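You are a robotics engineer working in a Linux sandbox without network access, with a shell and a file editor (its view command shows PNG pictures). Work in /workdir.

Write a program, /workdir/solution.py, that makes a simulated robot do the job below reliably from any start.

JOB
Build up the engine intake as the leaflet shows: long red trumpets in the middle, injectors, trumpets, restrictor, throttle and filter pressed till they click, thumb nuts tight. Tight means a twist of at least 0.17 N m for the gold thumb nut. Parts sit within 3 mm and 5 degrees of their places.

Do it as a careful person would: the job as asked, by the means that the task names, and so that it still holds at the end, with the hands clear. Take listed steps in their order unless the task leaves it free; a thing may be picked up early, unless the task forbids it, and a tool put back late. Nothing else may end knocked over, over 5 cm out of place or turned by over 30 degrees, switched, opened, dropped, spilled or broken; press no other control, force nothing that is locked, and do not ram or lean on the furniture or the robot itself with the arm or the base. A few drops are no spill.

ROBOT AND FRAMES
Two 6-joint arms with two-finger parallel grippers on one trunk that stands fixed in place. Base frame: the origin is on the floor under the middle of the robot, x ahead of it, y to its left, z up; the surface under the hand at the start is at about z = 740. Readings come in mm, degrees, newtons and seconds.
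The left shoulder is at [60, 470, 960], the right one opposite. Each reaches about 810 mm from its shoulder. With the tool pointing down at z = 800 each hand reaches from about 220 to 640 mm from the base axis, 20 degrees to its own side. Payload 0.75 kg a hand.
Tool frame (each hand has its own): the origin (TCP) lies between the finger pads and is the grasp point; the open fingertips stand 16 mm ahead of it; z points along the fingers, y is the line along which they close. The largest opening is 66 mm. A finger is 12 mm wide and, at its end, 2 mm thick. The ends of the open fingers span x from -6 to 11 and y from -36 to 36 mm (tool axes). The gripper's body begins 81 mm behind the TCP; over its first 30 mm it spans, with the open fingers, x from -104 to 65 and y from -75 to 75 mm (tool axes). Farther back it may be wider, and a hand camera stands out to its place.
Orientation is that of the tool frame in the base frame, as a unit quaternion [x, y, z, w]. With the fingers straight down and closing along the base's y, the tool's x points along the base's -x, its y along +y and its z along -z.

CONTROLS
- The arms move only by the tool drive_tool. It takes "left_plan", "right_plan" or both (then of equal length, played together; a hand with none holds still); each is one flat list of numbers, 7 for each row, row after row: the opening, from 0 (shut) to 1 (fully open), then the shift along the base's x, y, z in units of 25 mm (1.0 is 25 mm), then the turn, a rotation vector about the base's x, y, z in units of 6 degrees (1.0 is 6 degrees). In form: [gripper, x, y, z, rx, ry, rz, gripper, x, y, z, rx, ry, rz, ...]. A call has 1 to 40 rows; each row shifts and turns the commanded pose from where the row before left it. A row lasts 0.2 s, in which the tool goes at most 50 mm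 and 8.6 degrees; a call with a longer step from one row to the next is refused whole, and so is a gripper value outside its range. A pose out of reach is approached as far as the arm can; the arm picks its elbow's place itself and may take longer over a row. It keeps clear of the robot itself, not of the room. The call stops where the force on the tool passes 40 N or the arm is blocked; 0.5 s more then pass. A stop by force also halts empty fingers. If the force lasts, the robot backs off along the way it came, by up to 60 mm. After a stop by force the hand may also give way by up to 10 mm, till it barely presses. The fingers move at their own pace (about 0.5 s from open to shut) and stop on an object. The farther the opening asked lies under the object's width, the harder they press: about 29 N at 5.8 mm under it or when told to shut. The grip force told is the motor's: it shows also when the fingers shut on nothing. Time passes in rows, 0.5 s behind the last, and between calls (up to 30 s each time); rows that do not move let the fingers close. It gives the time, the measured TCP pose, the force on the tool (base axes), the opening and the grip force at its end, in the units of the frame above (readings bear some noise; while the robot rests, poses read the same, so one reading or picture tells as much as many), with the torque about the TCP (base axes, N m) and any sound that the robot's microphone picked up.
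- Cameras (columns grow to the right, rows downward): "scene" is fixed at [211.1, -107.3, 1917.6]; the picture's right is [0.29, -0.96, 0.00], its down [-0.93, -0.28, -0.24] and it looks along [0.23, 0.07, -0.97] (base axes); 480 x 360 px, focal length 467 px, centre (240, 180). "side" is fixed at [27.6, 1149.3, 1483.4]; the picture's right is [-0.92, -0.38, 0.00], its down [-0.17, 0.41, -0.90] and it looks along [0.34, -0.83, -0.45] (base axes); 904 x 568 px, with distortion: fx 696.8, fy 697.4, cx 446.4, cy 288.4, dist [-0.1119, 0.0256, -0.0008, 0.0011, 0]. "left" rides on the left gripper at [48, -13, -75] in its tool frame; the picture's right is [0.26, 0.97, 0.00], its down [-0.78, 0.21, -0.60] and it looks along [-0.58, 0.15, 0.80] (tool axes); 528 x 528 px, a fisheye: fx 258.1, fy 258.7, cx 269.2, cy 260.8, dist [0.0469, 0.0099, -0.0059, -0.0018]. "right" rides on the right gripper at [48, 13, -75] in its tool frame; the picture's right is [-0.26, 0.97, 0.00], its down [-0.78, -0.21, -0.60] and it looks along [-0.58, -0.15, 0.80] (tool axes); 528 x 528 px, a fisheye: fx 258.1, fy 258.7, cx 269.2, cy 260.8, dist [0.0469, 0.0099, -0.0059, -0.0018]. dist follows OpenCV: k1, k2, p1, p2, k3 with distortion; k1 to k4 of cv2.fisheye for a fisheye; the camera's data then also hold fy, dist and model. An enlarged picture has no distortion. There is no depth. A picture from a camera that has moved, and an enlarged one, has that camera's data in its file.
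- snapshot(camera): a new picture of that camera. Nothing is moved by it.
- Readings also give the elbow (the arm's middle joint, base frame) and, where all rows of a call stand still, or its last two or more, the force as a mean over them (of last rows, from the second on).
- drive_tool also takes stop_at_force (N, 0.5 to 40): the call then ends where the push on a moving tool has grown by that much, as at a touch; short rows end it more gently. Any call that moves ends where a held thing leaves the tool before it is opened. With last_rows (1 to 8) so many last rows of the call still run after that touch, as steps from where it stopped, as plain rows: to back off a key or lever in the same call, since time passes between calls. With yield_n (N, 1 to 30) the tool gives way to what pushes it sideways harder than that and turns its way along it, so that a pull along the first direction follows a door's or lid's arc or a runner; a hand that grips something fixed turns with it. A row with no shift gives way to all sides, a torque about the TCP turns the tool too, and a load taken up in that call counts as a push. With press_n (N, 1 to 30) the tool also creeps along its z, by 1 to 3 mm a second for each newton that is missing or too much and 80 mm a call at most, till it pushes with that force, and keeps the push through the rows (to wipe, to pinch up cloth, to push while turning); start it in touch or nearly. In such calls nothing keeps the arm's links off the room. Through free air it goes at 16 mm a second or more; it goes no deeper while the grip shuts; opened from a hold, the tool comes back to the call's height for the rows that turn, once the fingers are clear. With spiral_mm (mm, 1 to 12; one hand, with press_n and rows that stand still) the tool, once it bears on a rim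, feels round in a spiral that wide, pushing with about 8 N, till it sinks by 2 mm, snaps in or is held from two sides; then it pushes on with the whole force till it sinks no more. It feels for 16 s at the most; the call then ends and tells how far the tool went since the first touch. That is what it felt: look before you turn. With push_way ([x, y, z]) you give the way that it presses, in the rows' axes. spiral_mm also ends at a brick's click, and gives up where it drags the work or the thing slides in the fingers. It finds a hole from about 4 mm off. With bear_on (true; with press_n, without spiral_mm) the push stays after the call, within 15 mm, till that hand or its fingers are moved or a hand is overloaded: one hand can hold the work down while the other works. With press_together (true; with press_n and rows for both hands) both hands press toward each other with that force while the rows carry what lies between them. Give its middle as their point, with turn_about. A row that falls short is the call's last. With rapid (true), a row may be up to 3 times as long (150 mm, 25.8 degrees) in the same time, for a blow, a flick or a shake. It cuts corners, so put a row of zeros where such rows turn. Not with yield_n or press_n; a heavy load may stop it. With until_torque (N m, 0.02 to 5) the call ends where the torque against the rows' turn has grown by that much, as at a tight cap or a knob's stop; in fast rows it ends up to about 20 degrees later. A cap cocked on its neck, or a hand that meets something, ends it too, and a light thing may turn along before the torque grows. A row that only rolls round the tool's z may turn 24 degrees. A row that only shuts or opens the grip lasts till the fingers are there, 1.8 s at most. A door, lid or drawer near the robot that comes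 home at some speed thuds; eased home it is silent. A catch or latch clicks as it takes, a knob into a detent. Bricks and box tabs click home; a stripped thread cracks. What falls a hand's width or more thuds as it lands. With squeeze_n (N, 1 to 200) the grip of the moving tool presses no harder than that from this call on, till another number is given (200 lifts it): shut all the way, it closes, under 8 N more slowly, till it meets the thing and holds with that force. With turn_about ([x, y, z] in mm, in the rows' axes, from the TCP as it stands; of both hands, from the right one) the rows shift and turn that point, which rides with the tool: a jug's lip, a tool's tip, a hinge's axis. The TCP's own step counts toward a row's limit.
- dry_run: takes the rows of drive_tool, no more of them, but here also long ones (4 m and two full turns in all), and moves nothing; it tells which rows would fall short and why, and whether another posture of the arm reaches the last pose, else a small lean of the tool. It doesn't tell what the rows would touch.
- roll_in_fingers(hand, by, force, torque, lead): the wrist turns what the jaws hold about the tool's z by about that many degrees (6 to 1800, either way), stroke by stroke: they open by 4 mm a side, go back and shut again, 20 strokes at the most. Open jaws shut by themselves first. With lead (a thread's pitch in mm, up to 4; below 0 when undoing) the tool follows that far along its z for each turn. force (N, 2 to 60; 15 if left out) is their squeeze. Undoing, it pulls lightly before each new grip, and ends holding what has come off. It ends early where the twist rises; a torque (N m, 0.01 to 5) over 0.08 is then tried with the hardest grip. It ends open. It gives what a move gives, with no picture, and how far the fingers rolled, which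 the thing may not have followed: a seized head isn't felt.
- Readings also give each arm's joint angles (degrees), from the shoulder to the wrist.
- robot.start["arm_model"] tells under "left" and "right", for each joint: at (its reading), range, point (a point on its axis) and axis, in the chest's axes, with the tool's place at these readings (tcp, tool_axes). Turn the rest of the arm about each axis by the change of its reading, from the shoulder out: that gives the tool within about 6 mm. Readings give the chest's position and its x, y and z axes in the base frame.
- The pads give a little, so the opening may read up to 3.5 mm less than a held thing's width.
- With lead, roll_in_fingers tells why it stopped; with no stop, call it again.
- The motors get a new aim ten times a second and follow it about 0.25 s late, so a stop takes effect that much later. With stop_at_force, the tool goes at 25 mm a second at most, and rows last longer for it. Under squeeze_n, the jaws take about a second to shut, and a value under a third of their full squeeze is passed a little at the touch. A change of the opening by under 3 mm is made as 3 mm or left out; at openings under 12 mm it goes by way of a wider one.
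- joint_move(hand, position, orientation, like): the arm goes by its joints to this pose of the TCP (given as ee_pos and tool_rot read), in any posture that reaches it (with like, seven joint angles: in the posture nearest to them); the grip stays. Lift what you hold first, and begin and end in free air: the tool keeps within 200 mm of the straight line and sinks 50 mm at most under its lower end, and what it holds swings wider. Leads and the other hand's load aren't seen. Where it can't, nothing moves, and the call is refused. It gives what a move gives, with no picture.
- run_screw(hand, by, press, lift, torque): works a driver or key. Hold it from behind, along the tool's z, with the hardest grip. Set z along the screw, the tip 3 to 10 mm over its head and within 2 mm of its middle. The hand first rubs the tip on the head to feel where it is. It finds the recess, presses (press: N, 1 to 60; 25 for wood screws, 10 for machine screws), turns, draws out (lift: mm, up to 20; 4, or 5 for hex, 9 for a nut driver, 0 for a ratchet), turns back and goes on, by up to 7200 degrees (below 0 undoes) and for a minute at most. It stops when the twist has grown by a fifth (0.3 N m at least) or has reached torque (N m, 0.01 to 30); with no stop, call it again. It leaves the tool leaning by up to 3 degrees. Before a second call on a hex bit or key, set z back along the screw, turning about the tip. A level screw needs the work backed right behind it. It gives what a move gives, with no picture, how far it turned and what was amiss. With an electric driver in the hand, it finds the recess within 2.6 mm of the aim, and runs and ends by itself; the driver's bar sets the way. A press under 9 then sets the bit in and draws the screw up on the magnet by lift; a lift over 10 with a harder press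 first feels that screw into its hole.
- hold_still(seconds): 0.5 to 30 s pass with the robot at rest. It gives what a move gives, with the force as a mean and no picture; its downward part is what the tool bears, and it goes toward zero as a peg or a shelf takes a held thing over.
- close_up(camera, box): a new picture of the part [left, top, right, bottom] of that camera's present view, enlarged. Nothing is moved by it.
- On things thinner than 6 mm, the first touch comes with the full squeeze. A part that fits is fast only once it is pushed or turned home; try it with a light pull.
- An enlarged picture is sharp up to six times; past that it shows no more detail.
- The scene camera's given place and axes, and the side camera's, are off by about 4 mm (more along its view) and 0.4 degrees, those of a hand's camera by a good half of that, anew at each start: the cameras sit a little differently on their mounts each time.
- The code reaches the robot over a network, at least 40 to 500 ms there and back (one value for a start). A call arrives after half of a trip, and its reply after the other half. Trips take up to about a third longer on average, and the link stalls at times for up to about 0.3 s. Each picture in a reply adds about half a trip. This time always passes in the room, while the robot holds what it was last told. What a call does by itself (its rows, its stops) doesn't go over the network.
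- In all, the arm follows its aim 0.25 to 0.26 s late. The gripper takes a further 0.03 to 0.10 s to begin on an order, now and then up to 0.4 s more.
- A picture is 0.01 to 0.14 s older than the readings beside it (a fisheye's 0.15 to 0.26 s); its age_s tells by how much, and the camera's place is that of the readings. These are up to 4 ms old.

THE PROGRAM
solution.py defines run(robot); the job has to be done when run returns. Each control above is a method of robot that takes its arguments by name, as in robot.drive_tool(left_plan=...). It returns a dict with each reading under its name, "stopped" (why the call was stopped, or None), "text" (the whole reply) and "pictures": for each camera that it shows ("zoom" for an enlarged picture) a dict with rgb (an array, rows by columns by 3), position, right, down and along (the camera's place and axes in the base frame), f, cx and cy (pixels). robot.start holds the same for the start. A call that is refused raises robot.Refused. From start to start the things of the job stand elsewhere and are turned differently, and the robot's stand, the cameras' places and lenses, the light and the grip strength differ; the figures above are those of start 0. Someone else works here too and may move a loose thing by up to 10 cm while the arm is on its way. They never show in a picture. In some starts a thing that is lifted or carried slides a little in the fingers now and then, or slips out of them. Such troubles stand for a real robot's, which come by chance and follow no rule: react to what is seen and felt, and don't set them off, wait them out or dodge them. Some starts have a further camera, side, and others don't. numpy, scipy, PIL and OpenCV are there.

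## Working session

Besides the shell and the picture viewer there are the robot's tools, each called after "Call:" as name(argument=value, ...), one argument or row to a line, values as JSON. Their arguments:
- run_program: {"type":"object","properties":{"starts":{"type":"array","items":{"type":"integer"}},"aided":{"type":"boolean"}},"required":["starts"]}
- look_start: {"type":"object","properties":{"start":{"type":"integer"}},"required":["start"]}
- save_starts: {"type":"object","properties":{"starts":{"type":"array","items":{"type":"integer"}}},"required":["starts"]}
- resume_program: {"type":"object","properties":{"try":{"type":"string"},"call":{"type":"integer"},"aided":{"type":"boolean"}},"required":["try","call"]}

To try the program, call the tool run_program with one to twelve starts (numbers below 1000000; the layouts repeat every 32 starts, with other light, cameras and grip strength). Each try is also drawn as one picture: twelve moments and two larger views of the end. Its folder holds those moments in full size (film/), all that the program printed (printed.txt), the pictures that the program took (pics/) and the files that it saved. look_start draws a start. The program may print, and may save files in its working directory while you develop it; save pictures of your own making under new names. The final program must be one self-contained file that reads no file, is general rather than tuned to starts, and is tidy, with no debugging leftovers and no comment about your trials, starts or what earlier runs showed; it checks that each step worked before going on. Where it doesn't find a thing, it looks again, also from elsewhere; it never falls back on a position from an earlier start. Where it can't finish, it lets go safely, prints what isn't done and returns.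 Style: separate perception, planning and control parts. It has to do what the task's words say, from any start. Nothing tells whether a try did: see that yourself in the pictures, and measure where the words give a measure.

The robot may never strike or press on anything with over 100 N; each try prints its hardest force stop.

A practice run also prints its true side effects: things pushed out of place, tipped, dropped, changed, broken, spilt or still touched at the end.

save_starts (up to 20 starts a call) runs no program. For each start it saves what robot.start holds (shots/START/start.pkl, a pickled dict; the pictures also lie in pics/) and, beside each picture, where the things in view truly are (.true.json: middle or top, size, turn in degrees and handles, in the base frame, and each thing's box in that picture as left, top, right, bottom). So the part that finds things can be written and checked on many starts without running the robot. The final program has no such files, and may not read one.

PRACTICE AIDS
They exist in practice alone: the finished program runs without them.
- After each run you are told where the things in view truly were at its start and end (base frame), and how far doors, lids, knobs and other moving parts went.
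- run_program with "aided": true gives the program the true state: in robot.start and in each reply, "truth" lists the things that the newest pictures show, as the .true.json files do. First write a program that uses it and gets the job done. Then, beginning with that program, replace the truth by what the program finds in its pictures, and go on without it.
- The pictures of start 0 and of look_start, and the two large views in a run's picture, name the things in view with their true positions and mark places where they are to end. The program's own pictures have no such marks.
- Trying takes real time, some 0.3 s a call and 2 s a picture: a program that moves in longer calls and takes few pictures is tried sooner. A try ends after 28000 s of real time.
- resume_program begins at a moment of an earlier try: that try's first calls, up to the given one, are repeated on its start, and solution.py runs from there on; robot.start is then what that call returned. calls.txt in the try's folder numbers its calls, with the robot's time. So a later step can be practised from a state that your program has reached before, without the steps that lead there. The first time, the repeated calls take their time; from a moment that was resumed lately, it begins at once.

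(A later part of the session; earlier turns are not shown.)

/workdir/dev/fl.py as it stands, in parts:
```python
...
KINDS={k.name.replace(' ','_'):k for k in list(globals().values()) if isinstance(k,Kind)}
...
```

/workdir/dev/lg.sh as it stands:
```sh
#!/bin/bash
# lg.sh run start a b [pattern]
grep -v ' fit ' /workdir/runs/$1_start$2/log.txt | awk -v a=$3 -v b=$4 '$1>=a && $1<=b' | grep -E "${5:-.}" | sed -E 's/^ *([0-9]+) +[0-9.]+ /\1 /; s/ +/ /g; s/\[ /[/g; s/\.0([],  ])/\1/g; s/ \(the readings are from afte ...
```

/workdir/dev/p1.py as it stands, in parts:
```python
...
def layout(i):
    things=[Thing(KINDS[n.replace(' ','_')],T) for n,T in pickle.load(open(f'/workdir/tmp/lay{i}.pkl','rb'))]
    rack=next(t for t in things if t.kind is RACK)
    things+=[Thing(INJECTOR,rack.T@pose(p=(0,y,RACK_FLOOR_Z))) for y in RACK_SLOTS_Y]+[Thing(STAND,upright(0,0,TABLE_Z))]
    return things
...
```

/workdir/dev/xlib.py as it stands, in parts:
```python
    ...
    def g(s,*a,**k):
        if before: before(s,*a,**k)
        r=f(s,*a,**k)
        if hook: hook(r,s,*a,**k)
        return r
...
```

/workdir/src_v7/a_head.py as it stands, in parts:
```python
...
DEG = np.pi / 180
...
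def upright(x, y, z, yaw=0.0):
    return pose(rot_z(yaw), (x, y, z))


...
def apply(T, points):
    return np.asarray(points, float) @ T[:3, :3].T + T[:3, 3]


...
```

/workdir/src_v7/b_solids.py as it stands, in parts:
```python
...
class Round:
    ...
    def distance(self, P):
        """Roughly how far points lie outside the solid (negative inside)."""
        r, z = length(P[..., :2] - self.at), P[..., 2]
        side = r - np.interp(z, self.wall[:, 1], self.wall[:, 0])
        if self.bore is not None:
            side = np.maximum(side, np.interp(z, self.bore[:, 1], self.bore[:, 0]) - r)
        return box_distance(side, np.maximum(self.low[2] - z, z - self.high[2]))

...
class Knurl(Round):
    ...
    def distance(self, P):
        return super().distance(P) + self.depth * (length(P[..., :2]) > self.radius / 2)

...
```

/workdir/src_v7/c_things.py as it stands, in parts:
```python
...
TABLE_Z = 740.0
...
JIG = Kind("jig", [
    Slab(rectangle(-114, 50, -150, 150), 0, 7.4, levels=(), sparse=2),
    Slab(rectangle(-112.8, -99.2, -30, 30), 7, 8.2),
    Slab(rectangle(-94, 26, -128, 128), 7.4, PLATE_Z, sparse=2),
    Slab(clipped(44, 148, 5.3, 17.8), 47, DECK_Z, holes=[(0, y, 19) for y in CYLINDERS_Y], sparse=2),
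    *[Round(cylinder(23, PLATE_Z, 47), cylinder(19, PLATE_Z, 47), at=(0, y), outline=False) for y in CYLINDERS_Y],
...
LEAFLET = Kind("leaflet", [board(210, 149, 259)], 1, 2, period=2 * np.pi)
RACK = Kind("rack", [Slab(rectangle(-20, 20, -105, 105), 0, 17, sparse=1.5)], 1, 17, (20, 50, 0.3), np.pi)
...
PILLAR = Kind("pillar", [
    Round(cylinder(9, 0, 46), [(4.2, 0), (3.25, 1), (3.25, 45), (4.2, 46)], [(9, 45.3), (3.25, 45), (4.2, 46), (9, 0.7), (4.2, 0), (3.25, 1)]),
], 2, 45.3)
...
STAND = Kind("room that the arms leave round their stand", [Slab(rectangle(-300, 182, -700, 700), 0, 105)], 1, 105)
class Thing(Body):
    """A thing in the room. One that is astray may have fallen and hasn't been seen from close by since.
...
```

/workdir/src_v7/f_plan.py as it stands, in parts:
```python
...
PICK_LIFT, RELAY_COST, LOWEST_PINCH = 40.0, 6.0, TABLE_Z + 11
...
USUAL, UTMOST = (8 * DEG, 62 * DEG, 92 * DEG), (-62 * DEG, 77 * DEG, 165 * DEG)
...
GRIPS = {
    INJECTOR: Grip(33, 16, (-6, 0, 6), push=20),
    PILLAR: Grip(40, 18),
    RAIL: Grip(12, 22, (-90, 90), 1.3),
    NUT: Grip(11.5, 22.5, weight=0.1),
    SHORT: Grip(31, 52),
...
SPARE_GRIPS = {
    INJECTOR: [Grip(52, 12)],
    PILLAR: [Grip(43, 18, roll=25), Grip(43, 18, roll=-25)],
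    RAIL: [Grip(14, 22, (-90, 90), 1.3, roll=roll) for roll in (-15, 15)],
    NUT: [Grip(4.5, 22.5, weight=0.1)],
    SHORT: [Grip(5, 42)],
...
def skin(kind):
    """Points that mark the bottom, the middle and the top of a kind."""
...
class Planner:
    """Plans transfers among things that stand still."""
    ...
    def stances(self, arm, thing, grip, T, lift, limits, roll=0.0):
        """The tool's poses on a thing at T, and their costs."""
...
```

Call:
run_program(
  starts=[108,111,130,131,133,134,136,137],
  aided=true,
)

```text
start 108: the program ran to its end; ended at 3383 s after 2069 calls; force stops 0; side effects: none; picture: runs/037_start108/film.png
truly, at the start (base frame, mm): rail pillar middle [580.0, 180.0, 763.0], turned -110.0 degrees; rail pillar middle [668.0, 251.0, 763.0], turned -113.0 degrees; fuel rail middle [362.0, -73.0, 749.0], turned -87.0 degrees; plenum cover middle [595.0, 347.0, 778.0], turned 9.0 degrees; fuel injector middle [427.0, 98.0, 773.0], turned -82.0 degrees; fuel injector middle [435.0, 44.0, 773.0], turned -82.0 degrees; fuel injector middle [442.0, -11.0, 773.0], turned -82.0 degrees; fuel injector middle [450.0, -65.0, 773.0], turned -82.0 degrees; gold thumb nut middle [354.0, 162.0, 746.0], turned -123.0 degrees; gold thumb nut middle [476.0, 197.0, 746.0], turned -100.0 degrees; short intake trumpet middle [482.0, -206.0, 758.0], turned -88.0 degrees; long intake trumpet middle [379.0, -272.0, 765.0], turned -123.0 degrees; long intake trumpet middle [560.0, -209.0, 765.0], turned -109.0 degrees; short intake trumpet middle [461.0, -401.0, 758.0], turned -96.0 degrees; gold thumb nut middle [413.0, 178.0, 746.0], turned -55.0 degrees; gold thumb nut middle [525.0, 187.0, 746.0], turned -127.0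 degrees
truly, at the end (base frame, mm): rail pillar middle [527.0, 84.0, 777.0], turned -93.0 degrees; rail pillar middle [527.0, -55.0, 777.0], turned 176.0 degrees; fuel rail middle [527.0, 16.0, 809.0], turned -90.0 degrees; plenum cover middle [604.0, 15.0, 834.0], turned -90.0 degrees; fuel injector middle [523.0, 120.0, 782.0], turned -89.0 degrees; fuel injector middle [523.0, 50.0, 782.0], turned -90.0 degrees; fuel injector middle [523.0, -90.0, 782.0], turned -90.0 degrees; fuel injector middle [523.0, -20.0, 782.0], turned -90.0 degrees; gold thumb nut middle [527.0, -55.0, 824.0], turned -91.0 degrees; gold thumb nut middle [605.0, -55.0, 864.0], turned 173.0 degrees; short intake trumpet middle [605.0, 120.0, 806.0], turned -38.0 degrees; long intake trumpet middle [605.0, -20.0, 813.0], turned -142.0 degrees; long intake trumpet middle [605.0, 50.0, 813.0], turned -31.0 degrees; short intake trumpet middle [605.0, -90.0, 806.0], turned -38.0 degrees; gold thumb nut middle [605.0, 85.0, 864.0], turned -61.0 degrees; gold thumb nut middle [527.0, 85.0, 824.0], turned -145.0 degrees
0 MISHAP the jig wasn't found
done 10 clock 3383.2
real 3146s

start 111: the program ran to its end; ended at 2812 s after 1791 calls; force stops 0; side effects: none; picture: runs/037_start111/film.png
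truly, at the start (base frame, mm): rail pillar middle [486.0, 151.0, 763.0], turned -91.0 degrees; rail pillar middle [605.0, 175.0, 763.0], turned -72.0 degrees; fuel rail middle [299.0, -53.0, 749.0], turned -83.0 degrees; plenum cover middle [593.0, 287.0, 778.0], turned -11.0 degrees; fuel injector middle [368.0, 100.0, 773.0], turned -89.0 degrees; fuel injector middle [368.0, 45.0, 773.0], turned -89.0 degrees; fuel injector middle [369.0, -10.0, 773.0], turned -89.0 degrees; fuel injector middle [369.0, -65.0, 773.0], turned -89.0 degrees; gold thumb nut middle [288.0, 128.0, 746.0], turned -108.0 degrees; gold thumb nut middle [376.0, 210.0, 746.0], turned -95.0 degrees; short intake trumpet middle [400.0, -183.0, 758.0], turned -115.0 degrees; long intake trumpet middle [311.0, -342.0, 765.0], turned -128.0 degrees; long intake trumpet middle [529.0, -217.0, 765.0], turned -101.0 degrees; short intake trumpet middle [436.0, -425.0, 758.0], turned -99.0 degrees; gold thumb nut middle [555.0, 190.0, 746.0], turned -91.0 degrees; gold thumb nut middle [421.0, 179.0, 746.0], turned -79.0 degrees
truly, at the end (base frame, mm): rail pillar middle [478.0, -105.0, 777.0], turned 178.0 degrees; rail pillar middle [477.0, 34.0, 777.0], turned -111.0 degrees; fuel rail middle [478.0, -35.0, 809.0], turned -90.0 degrees; plenum cover middle [554.0, -34.0, 834.0], turned -90.0 degrees; fuel injector middle [473.0, 70.0, 782.0], turned -90.0 degrees; fuel injector middle [473.0, 0.0, 782.0], turned -90.0 degrees; fuel injector middle [473.0, -70.0, 782.0], turned -90.0 degrees; fuel injector middle [473.0, -140.0, 782.0], turned -91.0 degrees; gold thumb nut middle [477.0, -105.0, 824.0], turned -127.0 degrees; gold thumb nut middle [555.0, 35.0, 864.0], turned -166.0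 degrees; short intake trumpet middle [555.0, 70.0, 806.0], turned -59.0 degrees; long intake trumpet middle [555.0, -70.0, 813.0], turned -169.0 degrees; long intake trumpet middle [555.0, 0.0, 813.0], turned -132.0 degrees; short intake trumpet middle [555.0, -140.0, 806.0], turned -108.0 degrees; gold thumb nut middle [477.0, 35.0, 824.0], turned -159.0 degrees; gold thumb nut middle [555.0, -105.0, 864.0], turned -171.0 degrees
0 MISHAP the jig wasn't found
done 10 clock 2811.8
real 2711s

start 130: the program ran to its end; ended at 3099 s after 1751 calls; force stops 0; side effects: none; picture: runs/037_start130/film.png
truly, at the start (base frame, mm): rail pillar middle [548.0, 244.0, 763.0], turned -109.0 degrees; rail pillar middle [625.0, 224.0, 763.0], turned -82.0 degrees; fuel rail middle [299.0, 17.0, 749.0], turned -90.0 degrees; plenum cover middle [581.0, 394.0, 778.0], turned -27.0 degrees; fuel injector middle [400.0, 47.0, 773.0], turned -106.0 degrees; fuel injector middle [385.0, -6.0, 773.0], turned -106.0 degrees; fuel injector middle [370.0, -58.0, 773.0], turned -106.0 degrees; fuel injector middle [354.0, -111.0, 773.0], turned -106.0 degrees; gold thumb nut middle [353.0, 122.0, 746.0], turned -79.0 degrees; gold thumb nut middle [388.0, 260.0, 746.0], turned -105.0 degrees; short intake trumpet middle [415.0, -224.0, 758.0], turned -77.0 degrees; long intake trumpet middle [315.0, -188.0, 765.0], turned -110.0 degrees; long intake trumpet middle [494.0, -200.0, 765.0], turned -87.0 degrees; short intake trumpet middle [471.0, -389.0, 758.0], turned -56.0 degrees; gold thumb nut middle [569.0, 183.0, 746.0], turned -126.0 degrees; gold thumb nut middle [375.0, 184.0, 746.0], turned -68.0 degrees
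truly, at the end (base frame, mm): rail pillar middle [477.0, 84.0, 777.0], turned -127.0 degrees; rail pillar middle [477.0, -55.0, 777.0], turned -93.0 degrees; fuel rail middle [477.0, 15.0, 809.0], turned -90.0 degrees; plenum cover middle [554.0, 14.0, 834.0], turned -90.0 degrees; fuel injector middle [473.0, 50.0, 782.0], turned -90.0 degrees; fuel injector middle [473.0, 120.0, 782.0], turned -90.0 degrees; fuel injector middle [473.0, -20.0, 782.0], turned -89.0 degrees; fuel injector middle [473.0, -90.0, 782.0], turned -89.0 degrees; gold thumb nut middle [477.0, -55.0, 824.0], turned -80.0 degrees; gold thumb nut middle [555.0, 85.0, 864.0], turned -93.0 degrees; short intake trumpet middle [555.0, 120.0, 806.0], turned -23.0 degrees; long intake trumpet middle [555.0, 50.0, 813.0], turned -119.0 degrees; long intake trumpet middle [555.0, -20.0, 813.0], turned 62.0 degrees; short intake trumpet middle [555.0, -90.0, 806.0], turned 24.0 degrees; gold thumb nut middle [555.0, -55.0, 864.0], turned -134.0 degrees; gold thumb nut middle [477.0, 85.0, 824.0], turned -104.0 degrees
0 MISHAP the jig wasn't found
812 MISHAP the long trumpet has left the fingers
done 10 clock 3098.7
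real 2988s

start 131: the program ran to its end; ended at 480 s after 267 calls; force stops 0; side effects: none; picture: runs/037_start131/film.png
truly, at the start (base frame, mm): rail pillar middle [609.0, 206.0, 763.0], turned -61.0 degrees; rail pillar middle [676.0, 219.0, 763.0], turned -112.0 degrees; fuel rail middle [270.0, 9.0, 749.0], turned -83.0 degrees; plenum cover middle [474.0, 373.0, 778.0], turned 19.0 degrees; fuel injector middle [348.0, 48.0, 773.0], turned -87.0 degrees; fuel injector middle [351.0, -7.0, 773.0], turned -87.0 degrees; fuel injector middle [353.0, -62.0, 773.0], turned -87.0 degrees; fuel injector middle [356.0, -117.0, 773.0], turned -87.0 degrees; gold thumb nut middle [316.0, 178.0, 746.0], turned -111.0 degrees; gold thumb nut middle [366.0, 159.0, 746.0], turned -62.0 degrees; short intake trumpet middle [367.0, -195.0, 758.0], turned -87.0 degrees; long intake trumpet middle [286.0, -197.0, 765.0], turned -60.0 degrees; long intake trumpet middle [469.0, -210.0, 765.0], turned -97.0 degrees; short intake trumpet middle [402.0, -413.0, 758.0], turned -77.0 degrees; gold thumb nut middle [497.0, 206.0, 746.0], turned -92.0 degrees; gold thumb nut middle [574.0, 258.0, 746.0], turned -63.0 degrees
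truly, at the end (base frame, mm): rail pillar middle [620.0, 47.0, 748.0], turned 72.0 degrees; rail pillar middle [426.0, -55.0, 777.0], turned -165.0 degrees; fuel rail middle [270.0, 9.0, 749.0], turned -83.0 degrees; plenum cover middle [474.0, 373.0, 778.0], turned 19.0 degrees; fuel injector middle [423.0, 120.0, 782.0], turned -91.0 degrees; fuel injector middle [423.0, -20.0, 782.0], turned -91.0 degrees; fuel injector middle [423.0, -90.0, 782.0], turned -90.0 degrees; fuel injector middle [423.0, 50.0, 782.0], turned -90.0 degrees; gold thumb nut middle [316.0, 178.0, 746.0], turned -111.0 degrees; gold thumb nut middle [366.0, 159.0, 746.0], turned -62.0 degrees; short intake trumpet middle [367.0, -195.0, 758.0], turned -87.0 degrees; long intake trumpet middle [286.0, -197.0, 765.0], turned -60.0 degrees; long intake trumpet middle [469.0, -210.0, 765.0], turned -97.0 degrees; short intake trumpet middle [402.0, -413.0, 758.0], turned -77.0 degrees; gold thumb nut middle [497.0, 206.0, 746.0], turned -92.0 degrees; gold thumb nut middle [574.0, 258.0, 746.0], turned -63.0 degrees
0 MISHAP the jig wasn't found
152 MISHAP the pillar has left the fingers
193 MISHAP no hand can bring the pillar to its place
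203 MISHAP no hand can bring the pillar to its place
212 MISHAP no hand can bring the pillar to its place
227 MISHAP the pillar is not where it was
245 MISHAP the pillar is not where it was
255 MISHAP no hand can bring the pillar to its place
266 MISHAP no hand can bring the pillar to its place
TROUBLE no hand can bring the pillar to its place
done 1 clock 480.3
real 526s

start 133: the program ran to its end; ended at 2917 s after 1644 calls; force stops 0; side effects: none; picture: runs/037_start133/film.png
truly, at the start (base frame, mm): rail pillar middle [556.0, 213.0, 763.0], turned -56.0 degrees; rail pillar middle [556.0, 253.0, 763.0], turned -113.0 degrees; fuel rail middle [285.0, 34.0, 749.0], turned -88.0 degrees; plenum cover middle [483.0, 386.0, 778.0], turned -24.0 degrees; fuel injector middle [405.0, 108.0, 773.0], turned -92.0 degrees; fuel injector middle [403.0, 53.0, 773.0], turned -92.0 degrees; fuel injector middle [400.0, -2.0, 773.0], turned -92.0 degrees; fuel injector middle [398.0, -57.0, 773.0], turned -92.0 degrees; gold thumb nut middle [334.0, 213.0, 746.0], turned -80.0 degrees; gold thumb nut middle [343.0, 124.0, 746.0], turned -96.0 degrees; short intake trumpet middle [435.0, -172.0, 758.0], turned -112.0 degrees; long intake trumpet middle [343.0, -289.0, 765.0], turned -119.0 degrees; long intake trumpet middle [523.0, -177.0, 765.0], turned -103.0 degrees; short intake trumpet middle [411.0, -410.0, 758.0], turned -106.0 degrees; gold thumb nut middle [396.0, 212.0, 746.0], turned -69.0 degrees; gold thumb nut middle [421.0, 167.0, 746.0], turned -105.0 degrees
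truly, at the end (base frame, mm): rail pillar middle [477.0, -56.0, 777.0], turned -138.0 degrees; rail pillar middle [477.0, 85.0, 777.0], turned -155.0 degrees; fuel rail middle [477.0, 14.0, 809.0], turned -90.0 degrees; plenum cover middle [554.0, 14.0, 834.0], turned -90.0 degrees; fuel injector middle [473.0, 120.0, 782.0], turned -90.0 degrees; fuel injector middle [473.0, -20.0, 782.0], turned -91.0 degrees; fuel injector middle [473.0, 50.0, 782.0], turned -90.0 degrees; fuel injector middle [473.0, -90.0, 782.0], turned -91.0 degrees; gold thumb nut middle [555.0, 85.0, 864.0], turned -53.0 degrees; gold thumb nut middle [477.0, -55.0, 824.0], turned -89.0 degrees; short intake trumpet middle [555.0, 120.0, 806.0], turned -75.0 degrees; long intake trumpet middle [555.0, -20.0, 813.0], turned -149.0 degrees; long intake trumpet middle [555.0, 50.0, 813.0], turned -120.0 degrees; short intake trumpet middle [555.0, -90.0, 806.0], turned -128.0 degrees; gold thumb nut middle [555.0, -55.0, 864.0], turned -64.0 degrees; gold thumb nut middle [477.0, 85.0, 824.0], turned -174.0 degrees
0 MISHAP the jig wasn't found
done 10 clock 2917.0
real 2741s

start 134: the program ran to its end; ended at 2679 s after 1581 calls; force stops 0; side effects: none; picture: runs/037_start134/film.png
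truly, at the start (base frame, mm): rail pillar middle [652.0, 249.0, 763.0], turned -129.0 degrees; rail pillar middle [576.0, 209.0, 763.0], turned -124.0 degrees; fuel rail middle [306.0, 42.0, 749.0], turned -97.0 degrees; plenum cover middle [440.0, 389.0, 778.0], turned 30.0 degrees; fuel injector middle [405.0, 171.0, 773.0], turned -98.0 degrees; fuel injector middle [397.0, 117.0, 773.0], turned -98.0 degrees; fuel injector middle [389.0, 62.0, 773.0], turned -98.0 degrees; fuel injector middle [381.0, 8.0, 773.0], turned -98.0 degrees; gold thumb nut middle [318.0, 249.0, 746.0], turned -110.0 degrees; gold thumb nut middle [486.0, 194.0, 746.0], turned -99.0 degrees; short intake trumpet middle [345.0, -178.0, 758.0], turned -89.0 degrees; long intake trumpet middle [324.0, -271.0, 765.0], turned -89.0 degrees; long intake trumpet middle [527.0, -169.0, 765.0], turned -66.0 degrees; short intake trumpet middle [578.0, -417.0, 758.0], turned -57.0 degrees; gold thumb nut middle [378.0, 229.0, 746.0], turned -104.0 degrees; gold thumb nut middle [440.0, 238.0, 746.0], turned -99.0 degrees
truly, at the end (base frame, mm): rail pillar middle [476.0, -55.0, 777.0], turned -139.0 degrees; rail pillar middle [477.0, 84.0, 777.0], turned 178.0 degrees; fuel rail middle [477.0, 15.0, 809.0], turned -90.0 degrees; plenum cover middle [555.0, 15.0, 834.0], turned -91.0 degrees; fuel injector middle [473.0, 50.0, 782.0], turned -90.0 degrees; fuel injector middle [473.0, 120.0, 782.0], turned -90.0 degrees; fuel injector middle [473.0, -20.0, 782.0], turned -90.0 degrees; fuel injector middle [473.0, -90.0, 782.0], turned -91.0 degrees; gold thumb nut middle [555.0, 85.0, 864.0], turned 166.0 degrees; gold thumb nut middle [477.0, -55.0, 824.0], turned -110.0 degrees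; short intake trumpet middle [555.0, 120.0, 806.0], turned -80.0 degrees; long intake trumpet middle [555.0, -20.0, 813.0], turned -128.0 degrees; long intake trumpet middle [555.0, 50.0, 813.0], turned -5.0 degrees; short intake trumpet middle [555.0, -90.0, 806.0], turned -47.0 degrees; gold thumb nut middle [555.0, -55.0, 864.0], turned 159.0 degrees; gold thumb nut middle [477.0, 85.0, 824.0], turned -139.0 degrees
0 MISHAP the jig wasn't found
714 MISHAP the long trumpet is not where it was
done 10 clock 2678.6
real 2602s

start 136: the program ran to its end; ended at 2687 s after 1544 calls; force stops 1, the hardest at 40 N; side effects: none; picture: runs/037_start136/film.png
truly, at the start (base frame, mm): rail pillar middle [531.0, 278.0, 763.0], turned -92.0 degrees; rail pillar middle [543.0, 174.0, 763.0], turned -96.0 degrees; fuel rail middle [267.0, 36.0, 749.0], turned -84.0 degrees; plenum cover middle [456.0, 395.0, 778.0], turned -7.0 degrees; fuel injector middle [328.0, 112.0, 773.0], turned -85.0 degrees; fuel injector middle [333.0, 58.0, 773.0], turned -85.0 degrees; fuel injector middle [337.0, 3.0, 773.0], turned -85.0 degrees; fuel injector middle [342.0, -52.0, 773.0], turned -85.0 degrees; gold thumb nut middle [337.0, 175.0, 746.0], turned -64.0 degrees; gold thumb nut middle [486.0, 288.0, 746.0], turned -56.0 degrees; short intake trumpet middle [376.0, -164.0, 758.0], turned -54.0 degrees; long intake trumpet middle [333.0, -307.0, 765.0], turned -65.0 degrees; long intake trumpet middle [455.0, -210.0, 765.0], turned -90.0 degrees; short intake trumpet middle [333.0, -397.0, 758.0], turned -115.0 degrees; gold thumb nut middle [470.0, 179.0, 746.0], turned -83.0 degrees; gold thumb nut middle [383.0, 273.0, 746.0], turned -98.0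 degrees
truly, at the end (base frame, mm): rail pillar middle [427.0, -55.0, 777.0], turned -94.0 degrees; rail pillar middle [427.0, 84.0, 777.0], turned -37.0 degrees; fuel rail middle [427.0, 14.0, 809.0], turned -90.0 degrees; plenum cover middle [505.0, 15.0, 834.0], turned -90.0 degrees; fuel injector middle [423.0, 120.0, 782.0], turned -90.0 degrees; fuel injector middle [423.0, -20.0, 782.0], turned -90.0 degrees; fuel injector middle [423.0, 50.0, 782.0], turned -89.0 degrees; fuel injector middle [423.0, -90.0, 782.0], turned -90.0 degrees; gold thumb nut middle [427.0, -55.0, 824.0], turned -50.0 degrees; gold thumb nut middle [427.0, 85.0, 824.0], turned -104.0 degrees; short intake trumpet middle [505.0, 120.0, 806.0], turned -72.0 degrees; long intake trumpet middle [505.0, -20.0, 813.0], turned 6.0 degrees; long intake trumpet middle [505.0, 50.0, 813.0], turned -30.0 degrees; short intake trumpet middle [505.0, -90.0, 806.0], turned -33.0 degrees; gold thumb nut middle [505.0, 85.0, 864.0], turned -41.0 degrees; gold thumb nut middle [505.0, -55.0, 864.0], turned -101.0 degrees
0 MISHAP the jig wasn't found
205 MISHAP the fuel rail is not where it was
done 10 clock 2686.6
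real 2560s

start 137: the program ran to its end; ended at 2678 s after 1627 calls; force stops 0; side effects: none; picture: runs/037_start137/film.png
truly, at the start (base frame, mm): rail pillar middle [476.0, 125.0, 763.0], turned -56.0 degrees; rail pillar middle [552.0, 197.0, 763.0], turned -83.0 degrees; fuel rail middle [303.0, -39.0, 749.0], turned -89.0 degrees; plenum cover middle [508.0, 300.0, 778.0], turned 8.0 degrees; fuel injector middle [356.0, 65.0, 773.0], turned -74.0 degrees; fuel injector middle [371.0, 12.0, 773.0], turned -74.0 degrees; fuel injector middle [386.0, -41.0, 773.0], turned -74.0 degrees; fuel injector middle [401.0, -94.0, 773.0], turned -74.0 degrees; gold thumb nut middle [350.0, 127.0, 746.0], turned -127.0 degrees; gold thumb nut middle [426.0, 136.0, 746.0], turned -88.0 degrees; short intake trumpet middle [470.0, -205.0, 758.0], turned -103.0 degrees; long intake trumpet middle [393.0, -354.0, 765.0], turned -101.0 degrees; long intake trumpet middle [624.0, -189.0, 765.0], turned -78.0 degrees; short intake trumpet middle [410.0, -460.0, 758.0], turned -87.0 degrees; gold thumb nut middle [361.0, 172.0, 746.0], turned -91.0 degrees; gold thumb nut middle [611.0, 165.0, 746.0], turned -121.0 degrees
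truly, at the end (base frame, mm): rail pillar middle [477.0, 34.0, 777.0], turned -83.0 degrees; rail pillar middle [477.0, -105.0, 777.0], turned -177.0 degrees; fuel rail middle [477.0, -35.0, 809.0], turned -90.0 degrees; plenum cover middle [554.0, -36.0, 834.0], turned -90.0 degrees; fuel injector middle [473.0, 70.0, 782.0], turned -89.0 degrees; fuel injector middle [473.0, -140.0, 782.0], turned -91.0 degrees; fuel injector middle [473.0, -70.0, 782.0], turned -89.0 degrees; fuel injector middle [473.0, 0.0, 782.0], turned -91.0 degrees; gold thumb nut middle [477.0, -105.0, 824.0], turned -159.0 degrees; gold thumb nut middle [555.0, 35.0, 864.0], turned -78.0 degrees; short intake trumpet middle [555.0, 70.0, 806.0], turned -26.0 degrees; long intake trumpet middle [555.0, 0.0, 813.0], turned -25.0 degrees; long intake trumpet middle [555.0, -70.0, 813.0], turned -23.0 degrees; short intake trumpet middle [555.0, -140.0, 806.0], turned -15.0 degrees; gold thumb nut middle [555.0, -105.0, 864.0], turned -116.0 degrees; gold thumb nut middle [477.0, 35.0, 824.0], turned -164.0 degrees
0 MISHAP the jig wasn't found
234 MISHAP the thumb nut is not where it was
done 10 clock 2678.1
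real 2560s
```

```bash
cd /workdir; cp -r src src_v7; dev/lg.sh 037 131 138 267 | head -70
```

```text
138 ! {} ['heard: snap']
138 PUSH 14 l pinch [-78.7 -33.2 49.3] h -7 l 45 F [4. -10. 17.] Mz 0.3 open 15.0
142 SEEN injector 0.64 [-1.7 -0. 0.7 -0.2 0.1 -0.6] y-0.9 T [423, -20] z[755, 808] yaw -91 tilt 0
143 CHECKPOINT injectors
143 ===== pillar [-78. -70. 13.9]
143 PLAN 0.9 left lean 30 pick -50 place -70 l30 r0 h40 final [617. 202.] [433. -59. 754.]
151 load [-0.4 -1.3 -1.1] tilt 1.5 open 16.5 T [610, 203] z[790, 836] yaw -62 tilt 1
152 ! {} row 8 (left hand): the held thing left the tool; CMD=MEAS []
152 MISHAP the pillar has left the fingers
165 SURVEY {'fuel ': 1, 'rack': 1, 'plenu': 1, 'injec': 0, 'short': 2, 'long ': 2, 'restr': 1, 'thumb': 4, 'air f': 1, 'throt': 1, 'pilla': 2} [('pill
165 ===== pillar [-78. -70. 13.9]
165 PLAN 1.5 left lean 35 pick -20 place -70 l35 r0 h40 final [684. 214.] [433. -59. 754.]
174 load [1.3 -1.3 -0.7] tilt 1 open 16.7 T [677, 219] z[788, 834] yaw -112 tilt 1
176 load [1.6 -1.4 -1.4] tilt 0.4 open 16.7 T [426, -57] z[845, 891] yaw -162 tilt 1
181 hover off [0.4 0.1 80.8 0.4 1.2 -0. ] F [3. -5. -5.] open 16.7
182 AIM True off [-1.6 1.1 69. 0.8 0.3 -0. ] F [-4. 5. 2.] open 16.7
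185 low True off [-2.3 2.2 1.6 1.9 -1.3 -0. ] F [-1. 3. 5.] open 16.7
186 push 5 off [-2.2 2.4 1.2 1.7 -1.3 -0. ] F [-4. 4. 7.] open 16.7
189 load [1.5 -1.3 -1. ] tilt 1.9 open 16.7 T [427, -55] z[754, 800] yaw -165 tilt 1
193 SEEN pillar 0.69 [-0.3 -0.4 0.5 -0.3 0.3 -0. ] y-0.3 T [426, -55] z[754, 800] yaw -165 tilt 0
193 ===== pillar [-78. 70. 13.9]
193 PLAN inf
193 MISHAP no hand can bring the pillar to its place
203 SURVEY {'fuel ': 1, 'rack': 1, 'plenu': 1, 'injec': 0, 'short': 2, 'long ': 2, 'restr': 1, 'thumb': 4, 'air f': 1, 'throt': 1, 'pilla': 1} [('pill
203 ===== pillar [-78. 70. 13.9]
203 PLAN inf
203 MISHAP no hand can bring the pillar to its place
212 SURVEY {'fuel ': 1, 'rack': 1, 'plenu': 1, 'injec': 0, 'short': 2, 'long ': 2, 'restr': 1, 'thumb': 4, 'air f': 1, 'throt': 1, 'pilla': 1} [('pill
212 ===== pillar [-78. 70. 13.9]
212 PLAN inf
212 MISHAP no hand can bring the pillar to its place
221 SURVEY {'fuel ': 1, 'rack': 1, 'plenu': 1, 'injec': 0, 'short': 2, 'long ': 2, 'restr': 1, 'thumb': 4, 'air f': 1, 'throt': 1, 'pilla': 0} []
223 SURVEY {'fuel ': 1, 'rack': 1, 'plenu': 1, 'injec': 0, 'short': 2, 'long ': 2, 'restr': 1, 'thumb': 4, 'air f': 1, 'throt': 1, 'pilla': 0} []
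225 SURVEY {'fuel ': 1, 'rack': 1, 'plenu': 1, 'injec': 0, 'short': 2, 'long ': 2, 'restr': 1, 'thumb': 4, 'air f': 1, 'throt': 1, 'pilla': 1} [('pill
225 ===== pillar [-78. 70. 13.9]
225 PLAN 33.5 left lean -20 pick 145 place -120 l75 r-9 h43 relay [684. 324.] [320. 120. 740.]
227 MISHAP the pillar is not where it was
237 SURVEY {'fuel ': 1, 'rack': 1, 'plenu': 1, 'injec': 0, 'short': 2, 'long ': 2, 'restr': 1, 'thumb': 4, 'air f': 1, 'throt': 1, 'pilla': 0} []
239 SURVEY {'fuel ': 1, 'rack': 1, 'plenu': 1, 'injec': 0, 'short': 2, 'long ': 2, 'restr': 1, 'thumb': 4, 'air f': 1, 'throt': 1, 'pilla': 0} []
241 SURVEY {'fuel ': 1, 'rack': 1, 'plenu': 1, 'injec': 0, 'short': 2, 'long ': 2, 'restr': 1, 'thumb': 4, 'air f': 1, 'throt': 1, 'pilla': 0} []
243 SURVEY {'fuel ': 1, 'rack': 1, 'plenu': 1, 'injec': 0, 'short': 2, 'long ': 2, 'restr': 1, 'thumb': 4, 'air f': 1, 'throt': 1, 'pilla': 1} [('pill
243 ===== pillar [-78. 70. 13.9]
243 PLAN 16.7 left lean -34 pick 41 place 20 l55 r-1 h43 relay [355. 427.] [500. 270. 740.]
245 MISHAP the pillar is not where it was
255 SURVEY {'fuel ': 1, 'rack': 1, 'plenu': 1, 'injec': 0, 'short': 2, 'long ': 2, 'restr': 1, 'thumb': 4, 'air f': 1, 'throt': 1, 'pilla': 1} [('pill
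255 ===== pillar [-78. 70. 13.9]
255 PLAN inf
255 MISHAP no hand can bring the pillar to its place
264 SURVEY {'fuel ': 1, 'rack': 1, 'plenu': 1, 'injec': 0, 'short': 2, 'long ': 2, 'restr': 1, 'thumb': 4, 'air f': 1, 'throt': 1, 'pilla': 0} []
266 SURVEY {'fuel ': 1, 'rack': 1, 'plenu': 1, 'injec': 0, 'short': 2, 'long ': 2, 'restr': 1, 'thumb': 4, 'air f': 1, 'throt': 1, 'pilla': 1} [('pill
266 ===== pillar [-78. 70. 13.9]
266 PLAN inf
266 MISHAP no hand can bring the pillar to its place
266 TROUBLE no hand can bring the pillar to its place
```

View /workdir/runs/037_start131/film.png

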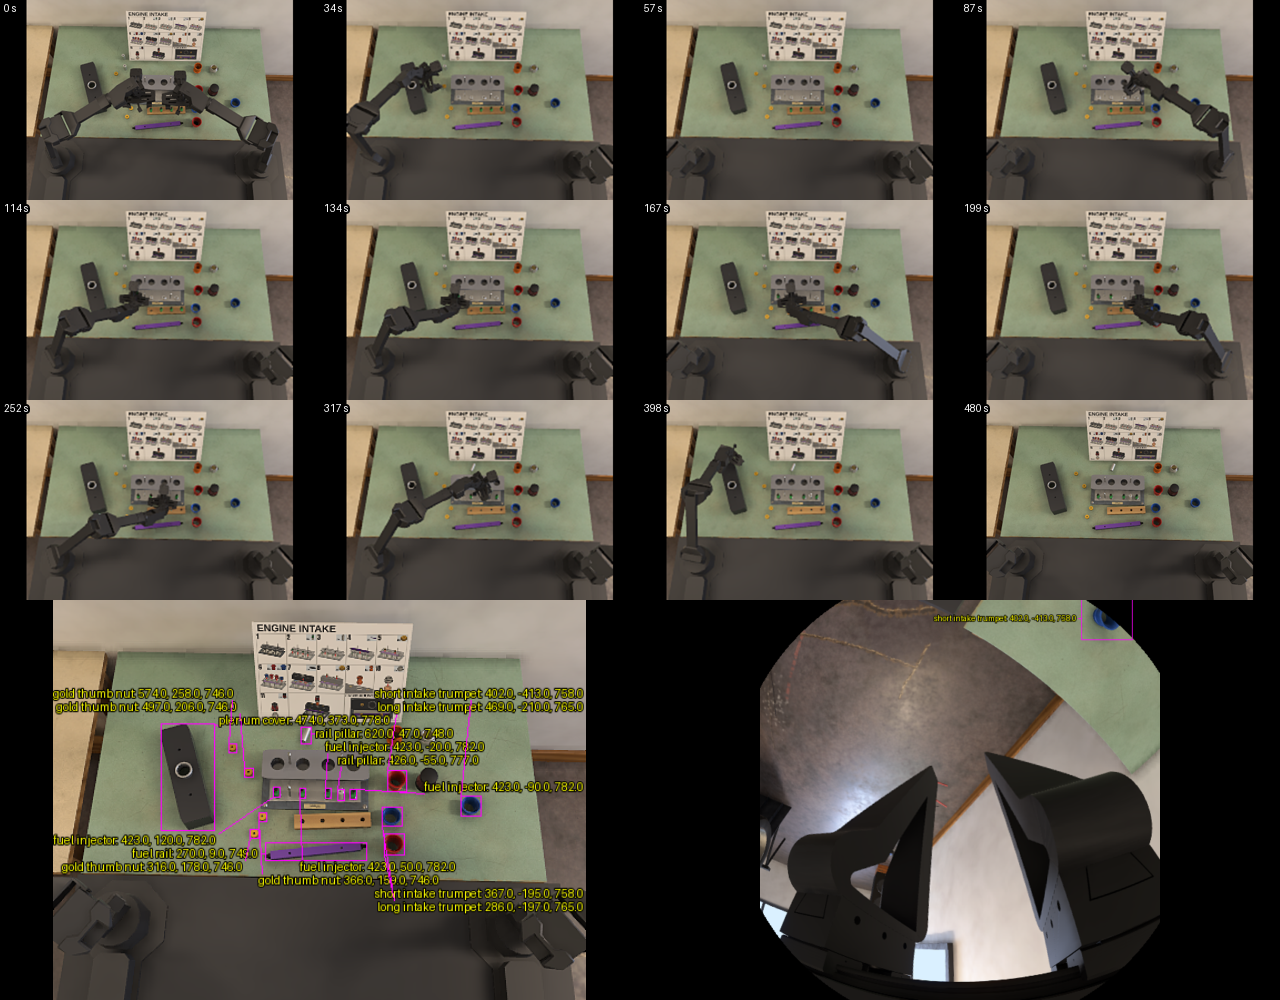

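```bash
cd /workdir && for f in runs/02[5-9]*/log.txt runs/03*/log.txt; do grep -n "has left the fingers\|doesn't show in the fingers" $f | head -3 | while IFS=: read n rest; do r=$(basename $(dirname $f)); echo "== $r $(echo $rest | cut -c1-70)"; head -n $n $f | grep -E "PLAN|  ! " | tail -2 | sed -E 's/^ *([0-9]+) +[0-9.]+ /   \1 /; s/ +/ /g' | cut -c1-120; tail -n +$n $f | grep -m1 SURVEY | sed -E 's/.*\} //; s/array//g; s/ +/ /g' | cut -c1-150; done; done
```

```text
== 025_start3 1608 2864.1 MISHAP the throttle has left the fingers
 1598 PLAN 2.1 right lean 40 pick 48 place 60 [ 612. -296.] [507. 23. 913.]
 1608 ! {} row 6 (right hand): the held thing left the tool; CMD=MEAS []
1621 2873.9 SURVEY {'injec': 0, 'fuel ': 0, 'rack': 1, 'plenu': 0, 'short': 0, 'long ': 0, 'restr': 0, 'thumb': 0, 'air f': 1, 'throt': 1, 'pilla': 0}
== 025_start6 969 1540.8 MISHAP the plenum cover has left the fingers
 962 PLAN 3.8 left lean 40 pick 70 place -50 [449. 384.] [565. 10. 796.]
 969 ! {} row 6 (left hand): the held thing left the tool; CMD=MEAS []
 981 1548.9 SURVEY {'injec': 0, 'fuel ': 0, 'rack': 1, 'plenu': 1, 'short': 0, 'long ': 0, 'restr': 1, 'thumb': 2, 'air f': 1, 'throt': 1, 'pilla': 0}
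== 030_start38 78 193.6 MISHAP the long trumpet doesn't show in the fingers
 70 ! {} row 5 (right hand): the force on the tool passed its limit at 40 N (the readings are from after the stop); CMD=
== 030_start38 82 199.9 MISHAP the long trumpet doesn't show in the fingers
 70 ! {} row 5 (right hand): the force on the tool passed its limit at 40 N (the readings are from after the stop); CMD=
== 030_start38 86 205.4 MISHAP the long trumpet doesn't show in the fingers
 70 ! {} row 5 (right hand): the force on the tool passed its limit at 40 N (the readings are from after the stop); CMD=
== 033_start70 875 1632.0 MISHAP the short trumpet has left the fingers
 869 PLAN 1.0 right lean 20 pick -40 place 40 l20 r0 h31 final [ 510. -437.] [559. -95. 788.]
 875 ! {} row 6 (right hand): the held thing left the tool; CMD=MEAS []
[('short trumpet', ([ 514., -490., 762.]), ([ 0.07, -0.97, 0.21]))]
== 033_start73 1484 2380.5 MISHAP the restrictor has left the fingers
 1475 PLAN 1.6 right lean 35 pick 60 place 40 l35 r-0 h55 final [ 586. -284.] [550. -41. 863.]
 1484 ! {} row 4 (right hand): the held thing left the tool; CMD=MEAS []
[('restrictor', ([ 562., -249., 769.]), ([0., 0., 1.]))]
== 035_start108 1988 3202.3 MISHAP the restrictor has left the fingers
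 1967 PLAN 6.9 right lean 55 pick 50 place 40 l55 r-0 h55 final [ 646. -181.] [597. 11. 863.]
 1988 ! {} ['heard: snap']
[('restrictor', ([597., 11., 894.]), ([0., 0., 1.]))]
== 037_start130 812 1516.1 MISHAP the long trumpet has left the fingers
 802 PLAN 1.6 right lean 35 pick -10 place 50 l35 r0 h45 final [ 495. -211.] [557. -33. 788.]
 812 ! {} row 14 (right hand): the held thing left the tool; CMD=MEAS []
[('long trumpet', ([ 438., -374., 763.]), ([-0.86, -0.47, 0.18]))]
== 037_start131 152 274.6 MISHAP the pillar has left the fingers
 143 PLAN 0.9 left lean 30 pick -50 place -70 l30 r0 h40 final [617. 202.] [433. -59. 754.]
 152 ! {} row 8 (left hand): the held thing left the tool; CMD=MEAS []
[('pillar', ([627., 42., 749.]), ([ 0.95, -0.32, 0.01]))]
```

```bash
cd /workdir/dev && cat p9.py; echo ------; cat p8.py; echo -----; cat p10.py; echo ----; head -30 p1.py
```

```text
from p8 import *
for jx,jy in ((605,15),(612,0),(620,0),(628,0)):
  jig=Thing(JIG,upright(jx,jy,740)); things=[jig,Thing(LEAFLET,jig.T@pose(p=(150,0,0)))]; line=''
  for name,seats in LEAFLET_STEPS:
    for seat in seats:
        part=Thing(seat.kind,jig.T@seat.T); out=[]
        for lim in (USUAL,(8*DEG,67*DEG,92*DEG)):
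            for g,lift in ((GRIPS[seat.kind],seat.depth+12),(PRESSES.get(seat.kind),PICK_LIFT)):
                if g: out.append(min(stance_costs(a,g.poses(part.T),g,things,lift,lim).min() for a in arms))
        if max(out)>5: line+=' %s%s'%(seat.kind.name[:5],np.round(out).tolist())
        things.append(part)
  print(jx,jy,line)
for kind,xy in ((NUT,(224,89)),(NUT,(215,0)),(NUT,(215,300)),(NUT,(215,450)),(SHORT,(235,-100)),(SHORT,(235,-400)),(LONG,(235,-300)),(PILLAR,(230,200)),(RESTRICTOR,(720,-250)),(THROTTLE,(740,-300)),(THROTTLE,(760,-350)),(PILLAR,(740,250)),(COVER,(660,450)),(COVER,(380,480))):
    things=layout(12); t=next(t for t in things if t.kind is kind); t.T[:2,3]=xy; things=[o for o in things if o is t or o.kind not in LOOSE_KINDS]
    seat=next(s for _,ss in LEAFLET_STEPS for s in ss if s.kind is kind); print(kind.name,xy,bring(things,seat,[t]),flush=True)
------
from p1 import *
L=[layout(i) for i in range(16)]
def gap(t,things):
    s=apply(t.T,skin(t.kind))
    return min(min(o.distance(s,60.).min(), t.distance(apply(o.T,skin(o.kind)),60.).min() if o.kind in LOOSE_KINDS else 99) for o in things if o is not t and o.kind not in (INJECTOR,STAND))
def synth(seed):
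    rng=np.random.default_rng(seed)
    while True:
        jx,jy=[(505,15),(555,-35),(555,15),(555,65),(605,15),(505,15),(605,15),(605,65),(505,-35),(605,-35),(505,65)][rng.integers(11)]
        J=np.array([jx,jy])+rng.normal(0,5,2); b=L[rng.integers(16)]
        things=[Thing(JIG,upright(*J,TABLE_Z,rng.normal(0,.3)*DEG)),Thing(LEAFLET,shifted(b[1].T,np.r_[J-b[0].T[:2,3],0]))]
        for kind in LOOSE_KINDS:
            for k in range(kind.count*(kind is not INJECTOR)):
                for _ in range(200):
                    l=L[rng.integers(16)]; s=[t for t in l if t.kind is kind]; s=s[rng.integers(len(s))]
                    t=Thing(kind,spun(shifted(s.T,np.r_[J-l[0].T[:2,3]+rng.normal(0,10,2),0]),rng.normal(0,3)*DEG)); P=apply(t.T,skin(kind))
                    if P[:,0].min()>232 and t.T[0,3]<(715 if kind is not COVER else 640) and gap(t,things)>6: things.append(t); break
        if len(things)==18: break
    moved=''
    if rng.random()<.6:
        t=things[rng.integers(2,18)]; T0=t.T
        for _ in range(100):
            a=rng.uniform(0,7); t.T=spun(shifted(T0,rng.uniform(40,100)*np.array([np.cos(a),np.sin(a),0])),rng.normal(0,10)*DEG)
            if apply(t.T,skin(t.kind))[:,0].min()>232 and gap(t,things)>8: moved=t.kind.name; break
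        else: t.T=T0
    rack=next(t for t in things if t.kind is RACK)
    things+=[Thing(INJECTOR,rack.T@pose(p=(0,y,RACK_FLOOR_Z))) for y in RACK_SLOTS_Y]+[Thing(STAND,upright(0,0,TABLE_Z))]
    return things,moved
class M: arm=arms[0]
def trial(things):
    jig=things[0]; out=[]
    for name,seats in LEAFLET_STEPS:
        my=np.mean([t.T[1,3] for t in things if t.kind is seats[0].kind and t.seat is None])
        for seat in sorted(seats,key=lambda s:-abs((jig.T@s.T)[1,3]-my)):
            o=bring(things,seat); part=next((t for t in things if t.seat is seat),None)
            if part is None:
                c=[t for t in things if t.kind is seat.kind and t.seat is None]; part=c[0]
                o+=str([(t.T[:2,3].round().astype(int).tolist(),round(gap(t,things))) for t in c]); part.seat=seat; part.T=jig.T@seat.T
            rest=[t for t in things if t is not part]; part.move=M
            try:
                if seat.kind is NUT: r=plan_strokes(arms,part.T,rest); o+=' S%d'%round((r[2]-r[3])/DEG) if r[2]-r[3]<45*DEG else ''
                if seat.kind in PRESSES: plan_press(arms,part,rest)
            except Trouble as t: o+=' FAIL '+str(t)
            if 'FAIL' in o or 'LOOP' in o or '*' in o or ' S' in o or o.count('>')>1: out.append(seat.kind.name+o)
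    return out
if __name__=='__main__':
    for seed in range(int(sys.argv[1]),int(sys.argv[2])):
        t0=time.time(); things,moved=synth(seed); print(seed,things[0].T[:2,3].round(),moved,'|',' ; '.join(trial(things)),'%.0fs'%(time.time()-t0),flush=True)
-----
from p8 import *
for jx,jy in ((605,15),(615,15),(605,-35)):
  jig=Thing(JIG,upright(jx,jy,740)); things=[jig]+[Thing(s.kind,jig.T@s.T) for _,ss in LEAFLET_STEPS[:2] for s in ss]
  seat=LEAFLET_STEPS[2][1][0]; g=GRIPS[RAIL]
  for arm,h in zip(arms,(-90,90)):
   for off in (0,25):
    out=[]
    for lean in range(20,61,5):
        T=hand_pose(apply(jig.T@seat.T,(0,-off*np.sign(h),12)),h*DEG,lean*DEG); qs=np.array([arm.calibration.joints(shifted(T,r*UP)) for r in (0,42)])
        balls=hand_balls(g.opening,arm.mount[:3,3]); balls[:,3]+=np.interp(-balls[:,2],(-10,70),(0,4))
        room=min(clearance(balls,shifted(T,r*UP),things,20.)[0] for r in (0,12,25,45))
        out.append('l%d el%d e%d r%.0f'%(lean,qs[:,2].min()/DEG,ease(qs).min()/DEG,room))
    if (h<0)==(jy>0): print(jx,jy,arm.name[0],off,' | '.join(out))
----
from fl import *
class FakeArm:
    def __init__(s,name):
        s.name=name; s.tried=[]; sd=1 if name=='left' else -1; s.shoulder=np.array([60,470.*sd,960]); s.mount=pose(p=(48,-13*sd,-75)); s.calibration=Calibration(s.shoulder,s.mount)
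arms=[FakeArm('left'),FakeArm('right')]
table=Slab(rectangle(230,1000,-700,700),-1000,3000)
def layout(i):
    things=[Thing(KINDS[n.replace(' ','_')],T) for n,T in pickle.load(open(f'/workdir/tmp/lay{i}.pkl','rb'))]
    rack=next(t for t in things if t.kind is RACK)
    things+=[Thing(INJECTOR,rack.T@pose(p=(0,y,RACK_FLOOR_Z))) for y in RACK_SLOTS_Y]+[Thing(STAND,upright(0,0,TABLE_Z))]
    return things
def bring(things,seat,cands=None):
    jig=things[0]; o=''
    for k in range(5):
        m=Planner(arms,things,table).next_move(cands or [t for t in things if t.kind is seat.kind and t.seat is None],jig.T@seat.T,seat.depth+12)
        if m.arm is None: return o+' FAIL'
        m.thing.T=m.goal; l0,l1=round(lean_of(m.pick)/DEG),round(lean_of(m.place)/DEG)
        o+=' %s%s%d%s/%.0f%s'%(m.arm.name[0].upper(),'' if m.grip is GRIPS[seat.kind] else '*',l0,'' if abs(l0-l1)<2 else ':%d'%l1,m.cost,'' if m.final else '>')
        if m.final: m.thing.seat=seat; return o
    return o+' LOOP'
if __name__=='__main__':
  for i in map(int,sys.argv[1:]):
    things=layout(i); jig=things[0]; out=[]; t0=time.time()
    for name,seats in LEAFLET_STEPS:
        loose=[t for t in things if t.kind in [s.kind for s in seats] and t.seat is None]; my=np.mean([t.T[1,3] for t in loose])
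        out.append(name[:4]+':'+''.join(bring(things,seat) for seat in sorted(seats,key=lambda s:-abs((jig.T@s.T)[1,3]-my))))
    print(i,jig.T[:2,3].round(),' | '.join(out),'%.0fs'%(time.time()-t0))
```

```bash
cd /workdir/dev && cat > p11.py <<'EOF'
from p1 import *
def feasible(things,thing,grips):
    P=Planner(arms,things+[thing],table)
    return any(np.isfinite(P.stances(arm,thing,g,thing.T,PICK_LIFT,UTMOST,g.roll)[1].min()) for g in grips for arm in arms)
def amap(lay,kind,posture,grips,xs,ys,yaws):
    things=[t for t in layout(lay) if t.kind in (JIG,LEAFLET,STAND,RACK)]; print(kind.name,'jig',things[0].T[:2,3].round(),'leaflet',things[1].T[:2,3].round())
    print('    ',''.join('%4d'%y for y in ys))
    for x in xs:
        row=''
        for y in ys:
            ok=n=0
            for yaw in yaws:
                t=Thing(kind,upright(x,y,TABLE_Z,yaw*DEG)@posture); S=apply(t.T,skin(kind))
                if min(o.distance(S,5.).min() for o in things)<0: continue
                n+=1; ok+=feasible(things,t,grips)
            row+='   #' if n==0 else '   .' if ok==n else ' %d/%d'%(ok,n)
        print('%4d'%x,row,flush=True)
if __name__=='__main__':
    kind=KINDS[sys.argv[2]]
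    amap(int(sys.argv[1]),kind,kind.lying,[GRIPS[kind]]+SPARE_GRIPS[kind],range(740,200,-40),range(480,-1,-40),(0,45,90,135) if kind is PILLAR else range(0,360,60))
EOF
(timeout 550 python p11.py 3 pillar > ../tmp/m1.txt &); timeout 550 python p11.py 0 pillar; sleep 3; cat ../tmp/m1.txt
```

```text
pillar jig [561. -35.] leaflet [708. -54.]
      480 440 400 360 320 280 240 200 160 120  80  40   0
 740  3/4 3/4 3/4   . 3/4 3/4 1/4 1/4 0/1   #   #   #   #
 700    .   .   .   .   .   .   .   . 2/4 1/4 0/4 0/2 0/1
 660    .   .   .   .   .   .   .   .   . 3/4 0/4 0/4 0/4
 620    .   .   .   .   .   .   .   .   .   . 0/1 0/1 0/1
 580    .   .   .   .   .   .   .   .   .   #   #   #   #
 540    .   .   .   .   .   .   .   .   .   #   #   #   #
 500    .   .   .   .   .   .   .   .   .   #   #   #   #
 460    .   .   .   .   .   .   .   .   .   #   #   #   #
 420    .   .   .   .   .   .   .   .   . 0/1   #   #   #
 380    .   .   .   .   .   .   .   .   .   #   #   #   #
 340    .   .   .   .   .   .   .   .   .   .   .   .   .
 300    .   .   .   .   .   .   .   .   .   .   .   .   .
 260    .   .   .   .   .   .   .   .   .   .   .   .   .
 220    .   .   .   .   .   .   .   .   .   .   .   .   .
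pillar jig [507.  23.] leaflet [668. -17.]
      480 440 400 360 320 280 240 200 160 120  80  40   0
 740  3/4 3/4 3/4   . 3/4 3/4 1/4   #   #   #   #   #   #
 700    .   .   .   .   .   .   .   #   #   #   #   #   #
 660    .   .   .   .   .   .   .   . 0/1 0/1 0/1 0/1 0/1
 620    .   .   .   .   .   .   .   .   .   . 2/4 0/4 0/4
 580    .   .   .   .   .   .   .   . 2/3 1/3 0/3 0/3 0/3
 540    .   .   .   .   .   .   .   .   #   #   #   #   #
 500    .   .   .   .   .   .   .   .   #   #   #   #   #
 460    .   .   .   .   .   .   .   .   #   #   #   #   #
 420    .   .   .   .   .   .   .   .   #   #   #   #   #
 380    .   .   .   .   .   .   .   .   .   .   #   #   #
 340    .   .   .   .   .   .   .   .   .   .   #   #   #
 300    .   .   .   .   .   .   .   .   .   .   .   .   .
 260    .   .   .   .   .   .   .   .   .   .   .   .   .
```

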